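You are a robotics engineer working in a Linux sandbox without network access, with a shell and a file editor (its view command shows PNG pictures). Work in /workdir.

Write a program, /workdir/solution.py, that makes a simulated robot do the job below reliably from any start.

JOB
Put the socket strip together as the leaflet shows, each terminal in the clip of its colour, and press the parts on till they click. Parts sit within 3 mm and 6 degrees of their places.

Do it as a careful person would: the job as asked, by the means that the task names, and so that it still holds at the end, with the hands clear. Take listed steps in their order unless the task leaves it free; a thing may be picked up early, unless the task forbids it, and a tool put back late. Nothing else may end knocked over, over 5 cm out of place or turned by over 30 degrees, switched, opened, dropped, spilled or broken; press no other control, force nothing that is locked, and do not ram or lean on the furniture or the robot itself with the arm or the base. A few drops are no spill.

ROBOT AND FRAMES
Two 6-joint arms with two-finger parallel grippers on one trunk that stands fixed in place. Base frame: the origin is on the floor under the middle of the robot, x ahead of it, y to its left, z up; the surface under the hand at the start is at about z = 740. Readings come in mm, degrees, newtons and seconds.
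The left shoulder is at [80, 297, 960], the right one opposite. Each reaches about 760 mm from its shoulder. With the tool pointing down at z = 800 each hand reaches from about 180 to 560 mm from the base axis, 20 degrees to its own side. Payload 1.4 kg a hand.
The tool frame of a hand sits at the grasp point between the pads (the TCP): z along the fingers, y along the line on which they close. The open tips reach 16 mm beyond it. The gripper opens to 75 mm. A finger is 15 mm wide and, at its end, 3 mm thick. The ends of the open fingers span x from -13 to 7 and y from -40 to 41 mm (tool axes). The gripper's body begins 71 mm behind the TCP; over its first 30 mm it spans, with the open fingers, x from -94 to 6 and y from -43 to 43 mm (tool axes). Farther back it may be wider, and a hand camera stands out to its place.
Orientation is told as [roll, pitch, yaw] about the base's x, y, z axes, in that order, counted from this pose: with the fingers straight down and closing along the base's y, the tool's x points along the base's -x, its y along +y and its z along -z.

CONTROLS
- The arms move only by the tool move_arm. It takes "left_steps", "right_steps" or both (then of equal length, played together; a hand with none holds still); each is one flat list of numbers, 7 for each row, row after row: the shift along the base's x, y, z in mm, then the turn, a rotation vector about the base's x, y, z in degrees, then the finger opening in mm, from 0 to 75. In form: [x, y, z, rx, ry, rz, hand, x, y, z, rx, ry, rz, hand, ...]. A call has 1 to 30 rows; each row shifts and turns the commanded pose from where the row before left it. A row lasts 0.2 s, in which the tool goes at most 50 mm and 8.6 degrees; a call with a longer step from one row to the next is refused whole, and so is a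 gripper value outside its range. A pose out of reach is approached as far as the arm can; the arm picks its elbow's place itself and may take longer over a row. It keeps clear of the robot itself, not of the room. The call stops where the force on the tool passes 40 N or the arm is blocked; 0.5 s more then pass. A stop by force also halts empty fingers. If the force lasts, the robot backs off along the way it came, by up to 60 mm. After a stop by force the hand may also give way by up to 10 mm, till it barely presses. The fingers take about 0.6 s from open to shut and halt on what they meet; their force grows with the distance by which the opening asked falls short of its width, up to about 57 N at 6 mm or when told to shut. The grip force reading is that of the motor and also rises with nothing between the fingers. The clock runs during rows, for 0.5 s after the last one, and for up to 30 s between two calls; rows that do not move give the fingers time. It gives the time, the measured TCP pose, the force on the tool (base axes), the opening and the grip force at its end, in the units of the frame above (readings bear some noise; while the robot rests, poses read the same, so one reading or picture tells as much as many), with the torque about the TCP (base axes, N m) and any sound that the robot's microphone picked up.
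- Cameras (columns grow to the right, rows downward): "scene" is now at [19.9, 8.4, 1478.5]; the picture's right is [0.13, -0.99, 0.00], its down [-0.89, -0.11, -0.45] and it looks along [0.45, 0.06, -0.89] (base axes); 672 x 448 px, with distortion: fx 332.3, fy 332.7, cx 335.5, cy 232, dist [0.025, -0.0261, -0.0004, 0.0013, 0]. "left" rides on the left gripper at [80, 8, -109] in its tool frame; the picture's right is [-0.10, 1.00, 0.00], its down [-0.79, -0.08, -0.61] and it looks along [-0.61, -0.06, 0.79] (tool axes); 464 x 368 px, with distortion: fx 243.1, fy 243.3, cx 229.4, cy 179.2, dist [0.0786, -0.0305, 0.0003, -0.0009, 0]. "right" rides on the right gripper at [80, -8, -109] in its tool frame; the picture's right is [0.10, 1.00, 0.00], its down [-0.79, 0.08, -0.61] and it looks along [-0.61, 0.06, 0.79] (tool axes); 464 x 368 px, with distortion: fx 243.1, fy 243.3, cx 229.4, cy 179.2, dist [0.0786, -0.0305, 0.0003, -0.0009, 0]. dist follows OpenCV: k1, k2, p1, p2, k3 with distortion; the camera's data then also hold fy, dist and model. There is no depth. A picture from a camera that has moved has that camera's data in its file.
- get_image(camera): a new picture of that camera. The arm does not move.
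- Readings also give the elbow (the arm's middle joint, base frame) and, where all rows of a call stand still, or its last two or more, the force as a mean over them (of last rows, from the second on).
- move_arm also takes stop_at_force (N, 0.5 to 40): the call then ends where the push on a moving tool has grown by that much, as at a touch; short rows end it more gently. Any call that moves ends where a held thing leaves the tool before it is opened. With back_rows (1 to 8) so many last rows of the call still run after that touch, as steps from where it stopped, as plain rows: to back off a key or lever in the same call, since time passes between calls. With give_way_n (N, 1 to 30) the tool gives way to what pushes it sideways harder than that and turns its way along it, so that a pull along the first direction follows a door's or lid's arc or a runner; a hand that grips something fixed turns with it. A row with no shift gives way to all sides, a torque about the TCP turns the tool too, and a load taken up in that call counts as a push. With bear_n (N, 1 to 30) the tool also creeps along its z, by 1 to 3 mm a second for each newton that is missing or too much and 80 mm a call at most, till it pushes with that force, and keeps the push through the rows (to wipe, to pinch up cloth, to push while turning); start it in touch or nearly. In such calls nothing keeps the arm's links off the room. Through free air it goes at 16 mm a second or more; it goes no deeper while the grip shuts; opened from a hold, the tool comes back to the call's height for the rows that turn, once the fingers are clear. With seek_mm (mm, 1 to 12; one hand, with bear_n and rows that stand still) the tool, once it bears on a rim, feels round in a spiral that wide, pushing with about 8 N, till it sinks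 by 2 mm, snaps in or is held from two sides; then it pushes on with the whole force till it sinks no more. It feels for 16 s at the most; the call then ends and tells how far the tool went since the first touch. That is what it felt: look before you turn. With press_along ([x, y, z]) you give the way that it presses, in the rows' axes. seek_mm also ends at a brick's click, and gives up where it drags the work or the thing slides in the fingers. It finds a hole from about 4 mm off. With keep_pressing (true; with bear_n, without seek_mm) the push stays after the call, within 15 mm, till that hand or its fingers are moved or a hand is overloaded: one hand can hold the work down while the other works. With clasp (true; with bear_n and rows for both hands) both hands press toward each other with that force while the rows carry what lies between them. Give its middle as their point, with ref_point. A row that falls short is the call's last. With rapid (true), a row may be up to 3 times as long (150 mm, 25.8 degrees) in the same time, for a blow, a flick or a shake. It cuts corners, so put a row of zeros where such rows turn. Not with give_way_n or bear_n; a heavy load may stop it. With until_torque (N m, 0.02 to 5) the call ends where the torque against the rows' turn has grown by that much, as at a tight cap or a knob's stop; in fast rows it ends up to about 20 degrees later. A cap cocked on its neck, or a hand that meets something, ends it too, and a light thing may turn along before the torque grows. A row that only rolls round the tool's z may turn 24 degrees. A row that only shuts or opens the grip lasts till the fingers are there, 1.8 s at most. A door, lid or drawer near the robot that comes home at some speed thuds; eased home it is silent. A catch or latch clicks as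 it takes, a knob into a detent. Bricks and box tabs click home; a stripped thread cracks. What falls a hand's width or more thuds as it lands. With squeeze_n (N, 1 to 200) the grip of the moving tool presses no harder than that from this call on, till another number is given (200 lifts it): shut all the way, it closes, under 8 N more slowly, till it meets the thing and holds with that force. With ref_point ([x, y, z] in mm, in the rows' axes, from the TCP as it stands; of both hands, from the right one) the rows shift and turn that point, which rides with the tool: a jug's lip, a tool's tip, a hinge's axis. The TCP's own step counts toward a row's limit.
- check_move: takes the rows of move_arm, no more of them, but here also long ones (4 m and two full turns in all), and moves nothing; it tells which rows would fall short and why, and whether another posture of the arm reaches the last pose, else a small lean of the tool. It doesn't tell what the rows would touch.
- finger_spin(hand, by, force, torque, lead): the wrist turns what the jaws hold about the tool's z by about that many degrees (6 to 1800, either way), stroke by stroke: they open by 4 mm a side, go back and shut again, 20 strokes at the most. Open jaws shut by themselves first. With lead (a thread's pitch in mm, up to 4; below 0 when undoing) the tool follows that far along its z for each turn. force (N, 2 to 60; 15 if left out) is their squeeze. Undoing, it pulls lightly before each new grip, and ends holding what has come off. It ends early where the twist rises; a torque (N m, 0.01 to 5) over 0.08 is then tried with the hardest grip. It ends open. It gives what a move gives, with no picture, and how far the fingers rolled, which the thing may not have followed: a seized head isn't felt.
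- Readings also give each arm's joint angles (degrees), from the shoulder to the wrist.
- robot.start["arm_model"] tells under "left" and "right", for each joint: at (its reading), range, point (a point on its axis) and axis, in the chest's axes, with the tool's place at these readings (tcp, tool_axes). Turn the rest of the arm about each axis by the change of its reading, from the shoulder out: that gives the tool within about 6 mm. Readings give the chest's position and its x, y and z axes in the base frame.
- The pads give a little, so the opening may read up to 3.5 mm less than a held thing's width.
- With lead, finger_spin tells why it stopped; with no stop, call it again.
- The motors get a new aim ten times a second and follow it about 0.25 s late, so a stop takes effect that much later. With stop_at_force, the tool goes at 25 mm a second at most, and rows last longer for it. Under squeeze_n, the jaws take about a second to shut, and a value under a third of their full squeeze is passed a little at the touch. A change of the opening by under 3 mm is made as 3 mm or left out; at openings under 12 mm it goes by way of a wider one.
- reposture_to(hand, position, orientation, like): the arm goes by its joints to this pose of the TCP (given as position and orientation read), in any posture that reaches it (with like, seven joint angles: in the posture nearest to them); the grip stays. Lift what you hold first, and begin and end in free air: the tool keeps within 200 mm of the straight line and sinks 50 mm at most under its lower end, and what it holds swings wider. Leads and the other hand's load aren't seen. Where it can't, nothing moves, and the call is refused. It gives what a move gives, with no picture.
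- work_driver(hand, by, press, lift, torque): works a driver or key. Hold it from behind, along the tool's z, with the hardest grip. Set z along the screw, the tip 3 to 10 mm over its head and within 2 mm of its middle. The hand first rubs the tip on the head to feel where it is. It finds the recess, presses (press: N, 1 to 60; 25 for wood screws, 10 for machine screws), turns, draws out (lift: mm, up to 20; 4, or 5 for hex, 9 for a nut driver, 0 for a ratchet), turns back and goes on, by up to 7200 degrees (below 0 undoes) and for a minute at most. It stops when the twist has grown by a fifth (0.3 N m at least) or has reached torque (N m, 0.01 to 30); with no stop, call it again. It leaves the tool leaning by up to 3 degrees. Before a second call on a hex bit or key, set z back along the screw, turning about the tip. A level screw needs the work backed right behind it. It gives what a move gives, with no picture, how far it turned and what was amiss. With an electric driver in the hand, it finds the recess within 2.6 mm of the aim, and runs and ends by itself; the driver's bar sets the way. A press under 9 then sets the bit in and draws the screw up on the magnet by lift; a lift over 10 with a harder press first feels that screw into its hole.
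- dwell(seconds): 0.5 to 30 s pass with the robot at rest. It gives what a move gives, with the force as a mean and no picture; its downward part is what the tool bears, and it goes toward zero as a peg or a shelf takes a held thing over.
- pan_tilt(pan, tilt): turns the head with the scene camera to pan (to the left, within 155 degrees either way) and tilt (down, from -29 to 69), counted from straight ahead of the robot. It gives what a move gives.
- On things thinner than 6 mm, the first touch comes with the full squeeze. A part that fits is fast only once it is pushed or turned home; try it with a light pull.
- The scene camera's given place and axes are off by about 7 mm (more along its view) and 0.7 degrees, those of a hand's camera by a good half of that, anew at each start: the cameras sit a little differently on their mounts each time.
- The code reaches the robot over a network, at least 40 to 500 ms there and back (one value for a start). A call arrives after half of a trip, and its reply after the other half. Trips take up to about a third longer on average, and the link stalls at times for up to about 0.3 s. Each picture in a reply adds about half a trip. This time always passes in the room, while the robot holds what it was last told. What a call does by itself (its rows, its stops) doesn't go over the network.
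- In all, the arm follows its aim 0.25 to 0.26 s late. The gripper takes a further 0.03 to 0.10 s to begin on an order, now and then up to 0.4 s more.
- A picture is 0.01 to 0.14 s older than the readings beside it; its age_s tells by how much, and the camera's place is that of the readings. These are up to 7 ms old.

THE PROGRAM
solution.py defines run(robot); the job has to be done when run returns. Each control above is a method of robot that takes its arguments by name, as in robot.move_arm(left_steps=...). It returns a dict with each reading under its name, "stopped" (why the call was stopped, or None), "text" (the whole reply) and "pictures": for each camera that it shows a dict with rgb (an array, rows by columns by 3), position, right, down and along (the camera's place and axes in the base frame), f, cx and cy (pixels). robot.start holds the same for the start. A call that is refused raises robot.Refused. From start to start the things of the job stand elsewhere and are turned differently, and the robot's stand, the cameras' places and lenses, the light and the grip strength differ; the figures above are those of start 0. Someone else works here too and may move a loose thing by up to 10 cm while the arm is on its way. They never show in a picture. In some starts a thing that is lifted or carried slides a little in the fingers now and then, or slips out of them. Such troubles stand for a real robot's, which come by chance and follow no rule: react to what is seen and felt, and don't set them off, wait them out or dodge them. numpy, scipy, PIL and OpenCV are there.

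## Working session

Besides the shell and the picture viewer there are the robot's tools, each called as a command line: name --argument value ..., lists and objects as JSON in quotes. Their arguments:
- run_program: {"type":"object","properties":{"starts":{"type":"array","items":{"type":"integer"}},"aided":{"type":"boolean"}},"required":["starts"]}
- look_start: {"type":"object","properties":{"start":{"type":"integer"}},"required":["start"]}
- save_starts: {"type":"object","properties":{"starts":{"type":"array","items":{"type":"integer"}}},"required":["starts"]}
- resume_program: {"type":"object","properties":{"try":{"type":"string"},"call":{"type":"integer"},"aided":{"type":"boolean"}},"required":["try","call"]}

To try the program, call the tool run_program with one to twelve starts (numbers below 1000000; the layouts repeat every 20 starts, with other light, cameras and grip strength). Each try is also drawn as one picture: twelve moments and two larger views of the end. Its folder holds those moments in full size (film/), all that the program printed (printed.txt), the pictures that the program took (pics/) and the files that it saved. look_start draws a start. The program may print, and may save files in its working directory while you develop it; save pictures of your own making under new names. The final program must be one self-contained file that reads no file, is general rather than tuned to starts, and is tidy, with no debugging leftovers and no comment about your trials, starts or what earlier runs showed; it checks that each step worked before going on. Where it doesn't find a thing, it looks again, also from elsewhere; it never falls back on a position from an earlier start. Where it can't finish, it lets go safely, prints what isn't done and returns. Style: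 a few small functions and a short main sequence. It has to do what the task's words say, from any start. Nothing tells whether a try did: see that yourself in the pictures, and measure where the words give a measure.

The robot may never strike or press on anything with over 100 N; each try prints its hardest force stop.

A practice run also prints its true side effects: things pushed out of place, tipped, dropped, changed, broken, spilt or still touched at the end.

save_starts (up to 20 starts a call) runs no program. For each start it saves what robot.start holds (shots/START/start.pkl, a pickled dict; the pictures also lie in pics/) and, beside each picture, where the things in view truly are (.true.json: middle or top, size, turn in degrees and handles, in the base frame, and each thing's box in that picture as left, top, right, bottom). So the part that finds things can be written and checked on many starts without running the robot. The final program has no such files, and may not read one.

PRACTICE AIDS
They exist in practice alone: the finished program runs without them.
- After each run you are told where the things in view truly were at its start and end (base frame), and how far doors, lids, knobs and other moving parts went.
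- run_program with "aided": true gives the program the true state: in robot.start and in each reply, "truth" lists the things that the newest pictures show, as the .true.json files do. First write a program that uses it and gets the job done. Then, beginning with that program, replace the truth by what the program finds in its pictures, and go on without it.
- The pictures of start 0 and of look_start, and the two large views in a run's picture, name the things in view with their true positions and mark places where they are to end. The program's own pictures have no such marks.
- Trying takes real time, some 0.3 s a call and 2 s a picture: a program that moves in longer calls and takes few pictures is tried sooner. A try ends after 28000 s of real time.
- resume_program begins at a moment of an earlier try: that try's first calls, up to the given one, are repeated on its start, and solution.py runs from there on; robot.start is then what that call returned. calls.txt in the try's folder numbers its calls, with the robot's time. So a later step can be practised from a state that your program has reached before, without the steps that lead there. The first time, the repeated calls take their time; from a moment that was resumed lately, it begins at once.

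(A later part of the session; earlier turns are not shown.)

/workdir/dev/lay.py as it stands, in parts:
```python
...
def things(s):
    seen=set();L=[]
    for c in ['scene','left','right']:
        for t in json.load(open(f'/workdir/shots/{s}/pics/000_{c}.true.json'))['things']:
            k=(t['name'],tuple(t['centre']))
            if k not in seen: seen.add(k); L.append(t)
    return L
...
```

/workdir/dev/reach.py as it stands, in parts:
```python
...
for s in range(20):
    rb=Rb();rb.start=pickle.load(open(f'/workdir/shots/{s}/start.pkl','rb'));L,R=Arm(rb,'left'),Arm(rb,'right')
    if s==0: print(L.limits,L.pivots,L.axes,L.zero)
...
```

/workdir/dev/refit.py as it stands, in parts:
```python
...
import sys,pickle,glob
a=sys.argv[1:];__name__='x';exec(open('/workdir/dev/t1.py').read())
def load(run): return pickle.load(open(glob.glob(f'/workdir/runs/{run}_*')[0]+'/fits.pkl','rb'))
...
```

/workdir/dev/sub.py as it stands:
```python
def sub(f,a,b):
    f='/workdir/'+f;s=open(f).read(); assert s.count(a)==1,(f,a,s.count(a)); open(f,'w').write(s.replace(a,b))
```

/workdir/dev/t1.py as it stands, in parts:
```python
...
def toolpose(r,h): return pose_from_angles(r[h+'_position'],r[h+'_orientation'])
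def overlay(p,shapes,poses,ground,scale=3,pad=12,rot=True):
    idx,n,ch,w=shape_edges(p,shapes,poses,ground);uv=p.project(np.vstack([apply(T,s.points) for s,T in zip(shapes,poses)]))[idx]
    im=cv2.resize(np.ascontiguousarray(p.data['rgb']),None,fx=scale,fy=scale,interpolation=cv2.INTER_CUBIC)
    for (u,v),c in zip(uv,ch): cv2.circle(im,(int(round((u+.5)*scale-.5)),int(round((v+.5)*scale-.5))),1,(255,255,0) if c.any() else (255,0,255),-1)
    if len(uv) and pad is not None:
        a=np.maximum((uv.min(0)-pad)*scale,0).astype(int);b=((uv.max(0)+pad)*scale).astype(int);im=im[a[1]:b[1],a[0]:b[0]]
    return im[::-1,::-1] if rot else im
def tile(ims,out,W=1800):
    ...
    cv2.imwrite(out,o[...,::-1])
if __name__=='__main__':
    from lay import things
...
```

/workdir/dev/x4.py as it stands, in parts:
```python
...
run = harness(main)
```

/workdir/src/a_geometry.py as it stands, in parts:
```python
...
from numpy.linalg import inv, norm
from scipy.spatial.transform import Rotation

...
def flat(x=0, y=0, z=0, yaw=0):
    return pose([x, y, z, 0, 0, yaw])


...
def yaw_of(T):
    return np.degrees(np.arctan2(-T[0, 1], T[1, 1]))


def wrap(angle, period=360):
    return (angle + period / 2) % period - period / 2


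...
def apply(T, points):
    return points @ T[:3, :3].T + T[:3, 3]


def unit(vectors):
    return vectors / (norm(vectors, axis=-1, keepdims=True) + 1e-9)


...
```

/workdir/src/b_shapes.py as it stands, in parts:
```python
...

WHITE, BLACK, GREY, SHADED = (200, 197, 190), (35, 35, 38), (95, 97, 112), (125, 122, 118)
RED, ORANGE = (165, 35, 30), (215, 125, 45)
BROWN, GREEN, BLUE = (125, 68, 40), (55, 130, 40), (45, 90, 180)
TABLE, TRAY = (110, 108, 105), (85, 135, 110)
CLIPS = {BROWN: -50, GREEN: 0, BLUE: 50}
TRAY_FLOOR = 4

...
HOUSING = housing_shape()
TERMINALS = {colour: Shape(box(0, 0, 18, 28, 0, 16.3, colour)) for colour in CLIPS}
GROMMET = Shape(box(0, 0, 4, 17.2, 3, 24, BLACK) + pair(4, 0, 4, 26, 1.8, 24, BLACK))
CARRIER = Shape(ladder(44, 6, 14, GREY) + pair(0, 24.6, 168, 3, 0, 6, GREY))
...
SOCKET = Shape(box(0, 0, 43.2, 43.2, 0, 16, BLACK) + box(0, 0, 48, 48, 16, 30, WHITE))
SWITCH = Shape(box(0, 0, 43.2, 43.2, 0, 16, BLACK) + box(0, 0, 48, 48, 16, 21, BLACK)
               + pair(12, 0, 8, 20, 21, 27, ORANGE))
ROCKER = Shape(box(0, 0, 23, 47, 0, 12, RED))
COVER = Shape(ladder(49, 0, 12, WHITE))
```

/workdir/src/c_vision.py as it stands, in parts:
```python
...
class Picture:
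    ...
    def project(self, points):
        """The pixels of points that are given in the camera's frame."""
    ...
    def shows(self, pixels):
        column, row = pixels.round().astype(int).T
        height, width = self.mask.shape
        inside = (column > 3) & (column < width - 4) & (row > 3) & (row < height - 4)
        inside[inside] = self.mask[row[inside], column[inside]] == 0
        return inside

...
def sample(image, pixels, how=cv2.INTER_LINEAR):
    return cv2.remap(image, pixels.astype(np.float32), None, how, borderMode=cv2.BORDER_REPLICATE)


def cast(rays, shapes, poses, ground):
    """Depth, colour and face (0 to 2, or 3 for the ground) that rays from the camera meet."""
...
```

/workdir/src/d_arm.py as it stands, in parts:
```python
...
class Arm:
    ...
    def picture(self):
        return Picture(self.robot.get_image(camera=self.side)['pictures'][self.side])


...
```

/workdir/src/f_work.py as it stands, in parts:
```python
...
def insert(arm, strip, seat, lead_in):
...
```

```bash
cd /workdir && git init -q 2>/dev/null; cp -r src /tmp/src_before_planner; cat > src/cc_find.py <<'E'
# ---------------------------------------------------------------- finding things by their colours

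PALETTE = np.array([TABLE, TRAY, WHITE, BLACK, GREY, RED, ORANGE, BROWN, GREEN, BLUE])
CELL = 2


def sort_colours(rgb):
    """The number of the nearest colour in the palette; brightness counts less than hue."""
    def features(colours):
        logs = np.log(np.maximum(colours, 0) + 12.0)
        return logs - 0.75 * logs.mean(-1, keepdims=True)

    return np.argmin([((features(rgb) - colour) ** 2).sum(-1) for colour in features(PALETTE)], 0)


def grid(middle, half):
    """Points on the table round a middle."""
    x, y = (m + CELL * np.arange(-(h // CELL), h // CELL + 1) for m, h in zip(middle, half))
    return np.stack(np.meshgrid(x, y, [TABLE_TOP], indexing='ij'), -1)[:, :, 0]


class TopView:
    """A picture laid out flat on the table, with its cells sorted by colour."""

    def __init__(self, picture, camera, middle, half):
        self.eye, self.points = flat(*camera[:3, 3]), grid(middle, half)
        seen = apply(inv(camera), self.points)
        pixels = picture.project(seen)
        self.shown = picture.shows(pixels.reshape(-1, 2)).reshape(pixels.shape[:2]) & (seen[..., 2] > 0)
        hues = unit(picture.rgb.reshape(-1, 3)[::7] + 3)
        cast_of_light = np.median(hues[hues.std(1) <= np.percentile(hues.std(1), 50)], 0) / unit(np.array(TABLE))
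        rgb = sample(picture.rgb, pixels) / cast_of_light
        level = np.where(self.shown, rgb.mean(2), np.median(rgb[self.shown]))
        level = cv2.medianBlur(level.clip(1, 255).astype(np.uint8), 101)
        self.rgb = rgb * np.mean(TABLE) / level[..., None]
        self.kinds = np.where(self.shown, sort_colours(self.rgb), -1)
E
python - <<'E'
exec(open('dev/sub.py').read())
sub('src/b_shapes.py',"TRAY_FLOOR = 4","TABLE_TOP, TRAY_FLOOR = 740, 744")
E
cat > dev/lib.py <<'E'
import pickle,time,sys,glob
for f in sorted(glob.glob('/workdir/src/[a-y]*.py')): exec(open(f).read())
np.set_printoptions(linewidth=200,suppress=True,precision=2)
def log(*a): pass
def debug(*a): pass
_s=open('/workdir/dev/t1.py').read();exec(_s[_s.index('def overlay'):_s.index("if __name__")])
sys.path.insert(0,'/workdir/dev');from lay import things
def start(s): return pickle.load(open(f'/workdir/shots/{s}/start.pkl','rb'))
def paint(v): return np.vstack([PALETTE,[(255,0,255)]]).astype(np.uint8)[v.kinds][::-1,::-1]
E
cat > /tmp/t.py <<'E'
exec(open('/workdir/dev/lib.py').read())
print({t['foot_top_z'][0] for s in range(20) for t in things(s)})
ims=[]
for s in (4,11,12,18,2,6):
    p=Picture(start(s)['pictures']['scene']);t=time.time();v=TopView(p,p.pose,(440,80),(260,640));print(time.time()-t)
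    ims+=[v.rgb.clip(0,255).astype(np.uint8)[::-1,::-1],paint(v)]
tile(ims,'/workdir/pics/m0.png',1400)
E
python /tmp/t.py
```

```text
{744.0, 740.0}
0.7278873920440674
0.45268845558166504
0.491696834564209
0.672835111618042
0.45122718811035156
0.4532506465911865
```

View /workdir/pics/m0.png

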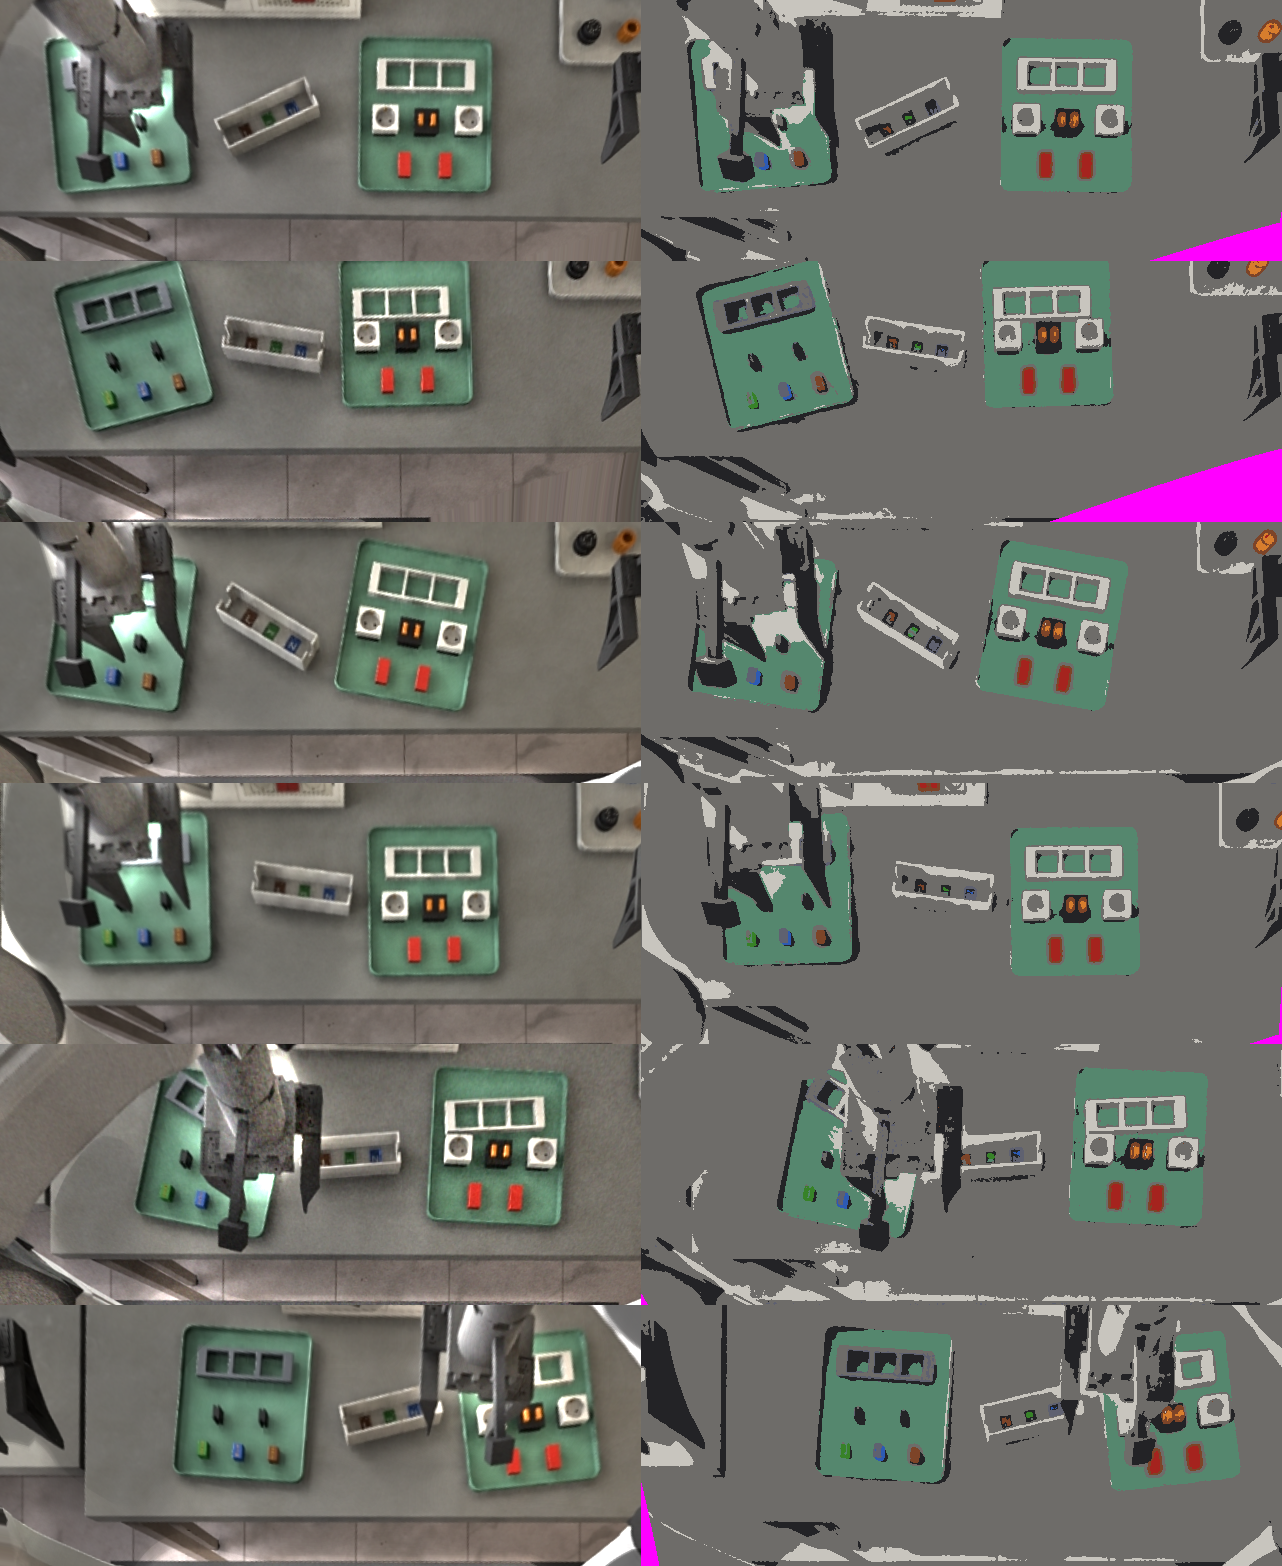

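```bash
cd /workdir && cat > src/cc_find.py <<'E'
# ---------------------------------------------------------------- finding things by their looks

CELL = 2


def grid(middle, half):
    """Points on the table round a middle."""
    x, y = (m + CELL * np.arange(-(h // CELL), h // CELL + 1) for m, h in zip(middle, half))
    return np.stack(np.meshgrid(x, y, [TABLE_TOP], indexing='ij'), -1)[:, :, 0]


def tones(rgb):
    """Colours on a scale on which brightness counts less than hue."""
    logs = np.log(np.maximum(rgb, 0) + 25, dtype=np.float32)
    return logs - 0.6 * logs.mean(-1, keepdims=True)


class TopView:
    """A picture laid out flat on the table."""

    def __init__(self, picture, camera, middle, half):
        self.eye, self.points = camera[:3, 3], grid(middle, half)
        seen = apply(inv(camera), self.points)
        pixels = picture.project(seen)
        self.shown = picture.shows(pixels.reshape(-1, 2)).reshape(pixels.shape[:2]) & (seen[..., 2] > 0)
        self.rgb = sample(picture.rgb, pixels)
        self.blur = 0.3 + (self.eye[2] - TABLE_TOP) / picture.data['f'] / CELL

    def render(self, shape, place, ground):
        """The cells round a shape at a place, and their colours."""
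        corners = apply(place, shape.points) - self.eye
        corners = self.eye[:2] + corners[:, :2] * (TABLE_TOP - self.eye[2]) / corners[:, 2:]
        points = grid((corners.min(0) + corners.max(0)) / 2, np.ptp(corners, axis=0) / 2 + 10)
        _, colour, face = cast(points.reshape(-1, 3) - self.eye, [shape], [flat(*-self.eye) @ place], ground)
        colour = (colour * np.where(face < 2, 0.6, 1)[:, None]).reshape(points.shape)
        return points, cv2.GaussianBlur(colour, (0, 0), self.blur)

    def search(self, shape, middle, ground, yaws, allowed):
        """The best likeness of a shape among the allowed cells, and the pose that has it."""
        image = tones(np.where(self.shown[..., None], self.rgb, np.median(self.rgb[allowed], 0)))
        low, high = np.argwhere(allowed).min(0), np.argwhere(allowed).max(0) + 1
        shrink, best = 1 - shape.size[2] / (self.eye[2] - TABLE_TOP), (0, None)
        for yaw in yaws:
            place = flat(*middle, TRAY_FLOOR if ground == TRAY else TABLE_TOP, yaw)
            points, rgb = self.render(shape, place, ground)
            template, (rows, columns) = tones(rgb), np.array(rgb.shape[:2]) // 2
            window = np.pad(image, ((rows, rows), (columns, columns), (0, 0)), 'edge')
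            window = window[low[0]:high[0] + 2 * rows, low[1]:high[1] + 2 * columns]
            gain = cv2.matchTemplate(window, template, cv2.TM_CCOEFF) / (template.var((0, 1)).sum() * rgb[..., 0].size)
            likeness = cv2.matchTemplate(window, template, cv2.TM_CCOEFF_NORMED) * np.clip(gain / 0.6, 0, 1)
            likeness *= allowed[low[0]:high[0], low[1]:high[1]]
            if likeness.max() > best[0]:
                cell = tuple(low + np.unravel_index(likeness.argmax(), likeness.shape))
                best = likeness.max(), flat(*(self.points[cell] - points[rows, columns]) * shrink) @ place
        return best

    def trays(self):
        """The cells of the two green trays."""
        red, green, blue = np.moveaxis(cv2.GaussianBlur(self.rgb, (0, 0), 1) + 10, -1, 0)
        mask = ((green > 1.2 * red) & (green > 1.05 * blue) & self.shown).astype(np.uint8)
        outlines = cv2.findContours(mask, cv2.RETR_EXTERNAL, cv2.CHAIN_APPROX_SIMPLE)[0]
        return [self.inside(outline) for outline in sorted(outlines, key=cv2.contourArea)[-2:]]

    def inside(self, outline):
        return cv2.fillConvexPoly(np.zeros(self.shown.shape, np.uint8), cv2.convexHull(outline), 1) > 0


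def grown(mask, x, y=None):
    """The cells within so many mm of a mask."""
    size = 2 * int(x / CELL) + 1, 2 * int((y or x) / CELL) + 1
    return cv2.dilate(mask.astype(np.uint8), np.ones(size, np.uint8)) > 0
E
cat > /tmp/t.py <<'E'
exec(open('/workdir/dev/lib.py').read())
S={'housing':HOUSING,'brown':TERMINALS[BROWN],'green terminal':TERMINALS[GREEN],'blue':TERMINALS[BLUE],'grommet':GROMMET,'carrier':CARRIER,'socket module':SOCKET,'switch module':SWITCH,'rocker':ROCKER,'cover':COVER}
for s in (11,4,12,18,6,2,15):
    p=Picture(start(s)['pictures']['scene']);v=TopView(p,p.pose,(440,80),(300,640));tr=v.trays();both=tr[0]|tr[1]
    hull=v.inside(cv2.findNonZero(both.astype(np.uint8)));gap=hull&~both;TH=things(s);out=[]
    for n,sh in S.items():
        t0=time.time();yaws=range(-180,180 if sh is HOUSING else 0,6 if sh.size[0]>100 else 15)
        R=sorted([v.search(sh,v.points[z].mean(0)[:2],g,yaws,grown(z,20)) for z,g in((tr[0],TRAY),(tr[1],TRAY),(gap,TABLE))],key=lambda r:-r[0])
        T=R[0][1];t=min([t for t in TH if n in t['name'] and 'tray' not in t['name']],key=lambda t:norm(T[:2,3]-t['centre'][:2]))
        out.append(f"{n[:6]} {R[0][0]:.2f}/{R[1][0]:.2f} {(T[:2,3]-t['centre'][:2]).round().astype(int)} {wrap(yaw_of(T)-t['yaw'],360 if sh is HOUSING else 180):.0f} {time.time()-t0:.0f}s")
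    print(s,' | '.join(out))
E
python /tmp/t.py
```

```text
Still running in the background as job /tmp/bash_jobs.1000/d6ed9097a780 (pid 2934).
```

```bash
kill -- -$(cat /tmp/bash_jobs.1000/d6ed9097a780/pid); cat /tmp/bash_jobs.1000/d6ed9097a780/stdout; cd /workdir; cat > /tmp/t2.py <<'E'
exec(open('/workdir/dev/lib.py').read())
import cProfile,pstats
p=Picture(start(11)['pictures']['scene']);v=TopView(p,p.pose,(440,80),(300,640));tr=v.trays();z=tr[0]
cProfile.run("v.search(COVER,v.points[z].mean(0)[:2],TRAY,range(0,180,18),grown(z,20))",'/tmp/prof');pstats.Stats('/tmp/prof').sort_stats('tottime').print_stats(5)
E
timeout 100 python /tmp/t2.py | tail -12; uptime
```

```text
   Ordered by: internal time
   List reduced from 153 to 5 due to restriction <5>

   ncalls  tottime  percall  cumtime  percall filename:lineno(function)
       20    1.108    0.055    1.108    0.055 {matchTemplate}
      138    0.101    0.001    0.101    0.001 {method 'reduce' of 'numpy.ufunc' objects}
       10    0.038    0.004    0.130    0.013 <string>:42(cast)
        1    0.015    0.015    1.360    1.360 <string>:38(search)


 06:45:02 up  1:51,  0 users,  load average: 1.00, 0.93, 0.62
```

```bash
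cd /workdir && python - <<'E'
exec(open('dev/sub.py').read())
s=open('src/cc_find.py').read()
a=s.index("    def search");b=s.index("    def trays")
s=s[:a]+'''    def search(self, shape, ground, yaws, allowed):
        """The best likeness of a shape among the allowed cells, and the pose that has it."""
        window = np.ix_(*(grown(allowed, shape.size.max() / 2 + 20).any(axis) for axis in (1, 0)))
        image = tones(np.where(self.shown[..., None], self.rgb, np.median(self.rgb[allowed], 0))[window])
        image, cells, allowed = image - image.mean((0, 1)), self.points[window], allowed[window]
        shrink, best = 1 - shape.size[2] / (self.eye[2] - TABLE_TOP), (0, None)
        for yaw in yaws:
            place = flat(*cells[allowed].mean(0)[:2], TRAY_FLOOR if ground == TRAY else TABLE_TOP, yaw)
            points, rgb = self.render(shape, place, ground)
            template, size = tones(rgb) - tones(rgb).mean((0, 1)), rgb.shape[1::-1]
            shared = fftconvolve(image, template[::-1, ::-1], 'same', (0, 1)).sum(2) / np.prod(size)
            seen, wanted = (cv2.blur(image ** 2, size) - cv2.blur(image, size) ** 2).sum(2), template.var((0, 1)).sum()
            likeness = allowed * shared / np.sqrt(np.maximum(seen, 0.4 * wanted) * wanted)
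            if likeness.max() > best[0]:
                shift = cells.reshape(-1, 3)[likeness.argmax()] - points.mean((0, 1))
                best = likeness.max(), flat(*shift * shrink) @ place
        return best

'''+s[b:]
open('src/cc_find.py','w').write(s.replace('CELL = 2','CELL = 2.5'))
sub('src/a_geometry.py',"from scipy.spatial","from scipy.signal import fftconvolve\nfrom scipy.spatial")
E
sed -i 's/v.search(sh,v.points\[z\].mean(0)\[:2\],g/v.search(sh,g/; s/(11,4,12,18,6,2,15)/map(int,sys.argv[1:])/' /tmp/t.py; timeout 300 python -u /tmp/t.py 11 4 12 6
```

```text
11 housin 0.62/0.31 [-6 15] 3 13s | brown 0.83/0.82 [  -2 -478] -14 1s | green  0.74/0.62 [-10   8] 1 1s | blue 0.69/0.52 [-10  10] 1 1s | gromme 0.89/0.78 [-10  10] 1 1s | carrie 0.51/0.35 [-14   8] -2 4s | socket 0.72/0.67 [-7 20] 89 1s | switch 0.88/0.47 [-8 18] -1 1s | rocker 0.95/0.43 [-6 16] -1 1s | cover 0.66/0.44 [-9 19] -2 4s
4 housin 0.53/0.34 [-4  8] -2 11s | brown 0.84/0.77 [-5  9] -6 1s | green  0.62/0.56 [  95 -345] -81 1s | blue 0.64/0.51 [-5  5] -6 0s | gromme 0.77/0.73 [  11 -239] -66 0s | carrie 0.38/0.28 [-105 -307] 18 3s | socket 0.72/0.60 [-10   6] -90 0s | switch 0.90/0.59 [-9  4] 0 0s | rocker 0.97/0.48 [-10   5] 0 0s | cover 0.81/0.39 [-7  6] 0 2s
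12 housin 0.59/0.28 [ 5 10] 2 8s | brown 0.83/0.81 [ 4 11] -6 1s | green  0.64/0.57 [  89 -367] -21 1s | blue 0.75/0.53 [ 3 10] -6 1s | gromme 0.90/0.74 [2 9] 9 1s | carrie 0.26/0.24 [-247 -604] 9 4s | socket 0.71/0.59 [ 7 10] -5 1s | switch 0.88/0.58 [ 6 10] -5 1s | rocker 0.96/0.48 [8 8] -5 1s | cover 0.71/0.39 [ 7 12] -2 3s
6 housin 0.48/0.30 [-5 -9] -2 11s | brown 0.87/0.80 [ -4 -11] -11 1s | green  0.75/0.64 [ -7 -14] -11 1s | blue 0.75/0.49 [ -4 -13] -11 1s | gromme 0.91/0.78 [ -9 -16] 4 1s | carrie 0.50/0.34 [-11 -17] -2 3s | socket 0.75/0.60 [-6  1] -81 0s | switch 0.78/0.51 [-6 -5] -6 1s | rocker 0.96/0.47 [-6 -4] 9 1s | cover 0.50/0.41 [ 12 545] -6 3s
```

```bash
cd /workdir && cat > /tmp/t3.py <<'E'
exec(open('/workdir/dev/lib.py').read())
S={'housing':HOUSING,'brown':TERMINALS[BROWN],'green terminal':TERMINALS[GREEN],'blue':TERMINALS[BLUE],'grommet':GROMMET,'carrier':CARRIER,'socket module':SOCKET,'switch module':SWITCH,'rocker':ROCKER,'cover':COVER}
R={n:[] for n in S}
for s in range(20):
    p=Picture(start(s)['pictures']['scene']);v=TopView(p,p.pose,(440,80),(300,640));TH=things(s)
    for n,sh in S.items():
        t=[t for t in TH if n in t['name'] and 'tray' not in t['name']][0];g=TABLE if sh is HOUSING else TRAY
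        q,T=v.search(sh,g,[t['yaw']],norm(v.points[...,:2]-t['centre'][:2],axis=2)<25)
        if q<.45: continue
        pts,_=v.render(sh,T,g);img=sample(p.rgb,p.project(apply(inv(p.pose),pts)))
        _,col,face=cast(pts.reshape(-1,3)-v.eye,[sh],[flat(*-v.eye)@T],g)
        cols=np.unique(sh.boxes[:,2],axis=0)
        M=[face==3]+[(col==c).all(1)&f for c in cols for f in(face==2,face<2)]
        A=np.stack([cv2.GaussianBlur(m.reshape(pts.shape[:2])*1.,(0,0),v.blur).ravel() for m in M],1)
        X=np.linalg.lstsq(np.vstack([A,.01*np.eye(len(M))]),np.vstack([img.reshape(-1,3),np.zeros((len(M),3))]),rcond=None)[0];R[n].append(X/X[0]*g if 1 else 0)
        if n in('rocker','housing') and s%4==0: print(n,X[0])
for n,sh in S.items():
    m=np.median(R[n],0).round().astype(int);print(n,len(R[n]),[(c.astype(int).tolist(),m[1+2*i].tolist(),m[2+2*i].tolist()) for i,c in enumerate(np.unique(sh.boxes[:,2],axis=0))])
E
timeout 500 python /tmp/t3.py
```

```text
housing [78.25 75.1  72.93]
housing [93.2  88.01 84.16]
rocker [58.47 77.18 63.13]
housing [77.59 73.54 69.22]
rocker [45.6  61.66 48.93]
housing [93.02 88.15 84.32]
rocker [55.22 72.25 58.8 ]
housing [85.51 77.93 72.98]
rocker [59.58 76.56 61.55]
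housing 15 [([31, 63, 126], [53, 64, 88], [-12, -4, 36]), ([38, 91, 28], [44, 68, 41], [28, 50, 22]), ([87, 47, 28], [60, 44, 35], [33, 19, 7]), ([125, 122, 118], [101, 96, 91], [0, 0, 0]), ([200, 197, 190], [305, 302, 301], [128, 123, 117])]
brown 18 [([125, 68, 40], [117, 98, 62], [11, 9, 2])]
green terminal 17 [([55, 130, 40], [88, 152, 72], [4, 29, 11])]
blue 19 [([45, 90, 180], [82, 117, 167], [-1, 19, 37])]
grommet 18 [([35, 35, 38], [39, 44, 43], [10, 16, 12])]
carrier 2 [([95, 97, 112], [117, 145, 142], [4, 15, 9])]
socket module 15 [([35, 35, 38], [0, 0, 0], [-9, -2, -10]), ([200, 197, 190], [206, 248, 229], [175, 223, 195])]
switch module 18 [([35, 35, 38], [38, 39, 31], [30, 45, 36]), ([215, 125, 45], [311, 226, 113], [176, 126, 74])]
rocker 16 [([165, 35, 30], [213, 67, 54], [136, 61, 51])]
cover 6 [([200, 197, 190], [276, 327, 305], [104, 124, 113])]
```

```bash
cd /workdir && python - <<'E'
exec(open('dev/sub.py').read())
sub('src/b_shapes.py',"(200, 197, 190), (35, 35, 38), (95, 97, 112), (125, 122, 118)","(240, 237, 230), (35, 35, 38), (110, 112, 128), (110, 106, 100)")
sub('src/b_shapes.py',"(165, 35, 30), (215, 125, 45)","(190, 45, 40), (240, 140, 50)")
sub('src/b_shapes.py',"(125, 68, 40), (55, 130, 40), (45, 90, 180)","(130, 75, 45), (75, 135, 50), (60, 95, 175)")
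sub('src/b_shapes.py',"(85, 135, 110)","(78, 110, 92)")
sub('src/cc_find.py',"""        colour = (colour * np.where(face < 2, 0.6, 1)[:, None]).reshape(points.shape)
        return points, cv2.GaussianBlur(colour, (0, 0), self.blur)
""","""        colour, face = colour.reshape(points.shape), face.reshape(points.shape[:2])
        shadow = cv2.GaussianBlur((face < 3) * 1.0, (0, 0), 8 / CELL)
        colour *= np.choose(face, (0.5, 0.5, 1, 1 - 0.7 * shadow))[..., None]
        grey = colour.mean(2, keepdims=True).repeat(3, 2)
        return points, cv2.GaussianBlur(grey, (0, 0), self.blur) + cv2.GaussianBlur(colour - grey, (0, 0), 1.6 * self.blur)
""")
sub('src/cc_find.py',"allowed * shared / np.sqrt(np.maximum(seen, 0.4 * wanted) * wanted)","allowed * 2 * shared / (seen + wanted)")
E
timeout 300 python -u /tmp/t.py 11 4 12 6;sed -i 's/logs - 0.6 \*/logs - 0.8 */' src/cc_find.py;timeout 300 python -u /tmp/t.py 11 4 12 6
```

```text
11 housin 0.70/0.28 [-9 15] 3 7s | brown 0.83/0.72 [-7 11] 1 0s | green  0.74/0.60 [-7 10] 1 0s | blue 0.71/0.49 [-7 12] 1 0s | gromme 0.87/0.78 [-10  10] 1 0s | carrie 0.56/0.50 [-12  10] -2 2s | socket 0.72/0.56 [-7 20] 89 0s | switch 0.89/0.47 [-8 18] -1 0s | rocker 0.95/0.47 [-7 15] -1 0s | cover 0.74/0.48 [-9 19] -2 2s
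4 housin 0.56/0.41 [-7  8] -2 6s | brown 0.86/0.68 [-5  9] -6 0s | green  0.56/0.52 [  97 -343] -66 0s | blue 0.64/0.45 [-3  8] -6 0s | gromme 0.78/0.77 [   8 -471] 84 0s | carrie 0.66/0.31 [  -9 -604] -6 2s | socket 0.72/0.54 [-8  4] -90 0s | switch 0.92/0.60 [-9  4] 0 0s | rocker 0.97/0.53 [-10   5] 0 0s | cover 0.91/0.37 [-7  6] 0 2s
12 housin 0.67/0.31 [ 5 12] 2 6s | brown 0.84/0.69 [ 4 11] -6 0s | green  0.60/0.53 [  89 -367] -36 0s | blue 0.76/0.52 [ 3 13] -6 0s | gromme 0.86/0.76 [2 9] -6 0s | carrie 0.51/0.25 [   5 -560] -3 2s | socket 0.73/0.50 [7 9] -5 0s | switch 0.90/0.57 [ 6 10] -5 0s | rocker 0.97/0.52 [8 8] -5 0s | cover 0.80/0.35 [ 9 12] -2 2s
6 housin 0.51/0.38 [-5 -9] -2 6s | brown 0.89/0.74 [ -4 -11] 4 0s | green  0.78/0.57 [ -4 -14] -11 0s | blue 0.78/0.43 [ -4 -13] -11 0s | gromme 0.90/0.78 [ -9 -16] 4 0s | carrie 0.60/0.28 [ -6 -12] -2 2s | socket 0.75/0.51 [-6 -2] -81 0s | switch 0.83/0.54 [-6 -3] -6 0s | rocker 0.96/0.54 [-6 -4] 9 0s | cover 0.57/0.41 [ 12 545] -6 2s
11 housin 0.74/0.35 [-9 15] 3 12s | brown 0.89/0.75 [-7 11] 1 1s | green  0.81/0.58 [-7 10] 1 1s | blue 0.77/0.60 [-10  10] 1 1s | gromme 0.87/0.67 [-10  10] 1 1s | carrie 0.64/0.53 [-12  10] -2 4s | socket 0.74/0.49 [-7 20] 89 1s | switch 0.92/0.56 [-8 18] -1 1s | rocker 0.96/0.49 [-6 19] -1 1s | cover 0.74/0.51 [-9 19] -2 3s
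4 housin 0.64/0.37 [-4  8] -2 9s | brown 0.92/0.70 [-5  9] -6 0s | green  0.57/0.44 [  92 -345] -66 0s | blue 0.78/0.62 [-3  8] -6 0s | gromme 0.72/0.64 [   8 -471] 84 0s | carrie 0.69/0.23 [  -9 -604] -6 3s | socket 0.76/0.50 [-8  4] -90 0s | switch 0.95/0.63 [-9  4] 0 0s | rocker 0.98/0.55 [-10   5] 0 0s | cover 0.91/0.31 [-7  6] 0 2s
12 housin 0.72/0.33 [ 5 10] 2 10s | brown 0.91/0.71 [ 4 11] -6 1s | green  0.65/0.46 [  89 -367] -21 1s | blue 0.84/0.66 [ 3 10] -6 1s | gromme 0.86/0.63 [ 2 11] -6 1s | carrie 0.56/0.20 [   5 -560] -3 3s | socket 0.77/0.43 [7 9] -5 1s | switch 0.94/0.62 [ 6 10] -5 1s | rocker 0.98/0.54 [8 8] -5 1s | cover 0.80/0.28 [ 7 12] -2 3s
6 housin 0.62/0.34 [-5 -9] -2 10s | brown 0.95/0.76 [ -4 -11] 4 0s | green  0.83/0.59 [ -4 -14] -11 0s | blue 0.84/0.64 [ -4 -13] -11 0s | gromme 0.90/0.66 [ -9 -16] 4 0s | carrie 0.70/0.25 [ -6 -12] -2 3s | socket 0.78/0.48 [-6 -2] -81 1s | switch 0.89/0.66 [-6 -3] -6 1s | rocker 0.97/0.56 [-6 -4] 9 1s | cover 0.58/0.39 [ 12 545] -12 3s
```

```bash
cd /workdir && python - <<'E'
exec(open('dev/lib.py').read())
for s in range(20):
    st=start(s);print(s,*[np.array(st[h+k]).round().astype(int) for h in('left','right') for k in('_position','_orientation')],np.array(st['right_joint angles']).round(),st['head pan, tilt'],np.array(st['chest position']).round())
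print(np.array(start(0)['arm_model']['right']['axis']).round(2).tolist(),start(0)['arm_model']['right']['range'])
E
```

```text
0 [297 263 961] [0 0 0] [266 -54 960] [0 0 1] [45. 17.  0. 89. 74. 90. 44.] [7.3, 63.3] [ -0.  -0. 960.]
1 [290 271 960] [0 0 0] [270 -19 961] [0 0 1] [48. 24.  0. 80. 76. 90. 47.] [11.1, 58.2] [  0.   0. 960.]
2 [ 250  106 1020] [-1  0 -1] [ 264 -460  998] [ 0  1 -1] [-33.   6.   0.  95.  80.  90. -32.] [4.9, 58.0] [ -0.   0. 960.]
3 [307 127 962] [-1  0 -1] [ 316 -104  961] [0 0 1] [33. 19.  0. 86. 74. 90. 33.] [7.8, 59.7] [  0.   0. 960.]
4 [296 263 997] [0 0 0] [ 302 -392  957] [ 0  1 -1] [-17.   7.   0. 102.  71.  91. -17.] [17.6, 54.9] [  0.  -0. 960.]
5 [301 147 962] [ 0 -1 -1] [ 301 -142  961] [1 0 0] [29. 12.  0. 96. 72. 89. 28.] [4.6, 62.1] [  0.  -0. 960.]
6 [ 280  441 1014] [1 0 1] [ 303 -134 1012] [1 0 1] [30. 14.  0. 82. 84. 89. 29.] [-12.7, 61.8] [  0.   0. 960.]
7 [321 233 993] [0 0 0] [266 -44 999] [-1  1  1] [46. 21.  0. 76. 85. 90. 45.] [14.5, 62.7] [  0.   0. 960.]
8 [349 182 961] [-1  0  0] [ 314 -106  986] [0 0 1] [33. 18.  0. 82. 80. 89. 32.] [7.9, 53.2] [ -0.  -0. 960.]
9 [327 221 961] [0 0 0] [269 -14 961] [0 0 1] [48. 25.  0. 79. 77. 90. 48.] [19.1, 64.9] [ -0.  -0. 960.]
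10 [293 266 991] [0 0 0] [ 265  -52 1003] [-1  0  1] [45. 19.  0. 77. 85. 90. 44.] [18.4, 63.2] [  0.  -0. 960.]
11 [ 214  514 1000] [0 0 1] [ 297 -402  958] [ 0  1 -1] [-20.   7.   0. 102.  72.  90. -19.] [18.7, 48.3] [  0.   0. 960.]
12 [ 288  269 1010] [-1  0  0] [ 302 -390  958] [ 0  1 -1] [-18.   7.   0. 102.  72.  90. -17.] [10.9, 60.4] [ -0.   0. 960.]
13 [293 267 984] [0 0 0] [267  -1 983] [-1  1  1] [50. 28.  0. 69. 84. 90. 49.] [18.1, 59.5] [ -0.  -0. 960.]
14 [329 222 988] [0 0 0] [261 -72 984] [1 0 1] [43. 14.  0. 88. 78. 89. 42.] [9.5, 62.9] [ -0.  -0. 960.]
15 [305 130 961] [-1  0 -1] [ 274 -445  958] [ 0  1 -1] [-29.   6.   0. 103.  71.  90. -28.] [11.1, 47.8] [  0.   0. 960.]
16 [352 178 961] [ 0  0 -1] [321 -87 961] [0 0 1] [35. 22.  0. 82. 75. 90. 34.] [8.6, 62.9] [  0.  -0. 960.]
17 [327 224 960] [1 0 0] [ 312 -113  990] [0 0 1] [32. 17.  0. 82. 80. 90. 31.] [5.9, 61.6] [  0.  -0. 960.]
18 [ 316  272 1013] [0 0 0] [ 292 -412  958] [ 0  1 -1] [-22.   7.   0. 103.  72.  90. -21.] [19.7, 60.8] [  0.   0. 960.]
19 [281 279 960] [0 0 0] [270 -29 961] [0 0 1] [47. 22.  0. 82. 76. 90. 46.] [21.5, 62.5] [  0.  -0. 960.]
[[0.0, 0.0, 1.0], [-0.7, 0.71, 0.0], [0.0, 0.0, 0.0], [-0.7, 0.71, 0.0], [-0.7, 0.71, 0.0], [-0.71, -0.7, 0.0], [0.0, -0.0, -1.0]] [[-148.0, 173.0], [-88.0, 118.0], [0.0, 0.0], [2.0, 175.0], [-88.0, 88.0], [2.0, 178.0], [-118.0, 118.0]]
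```

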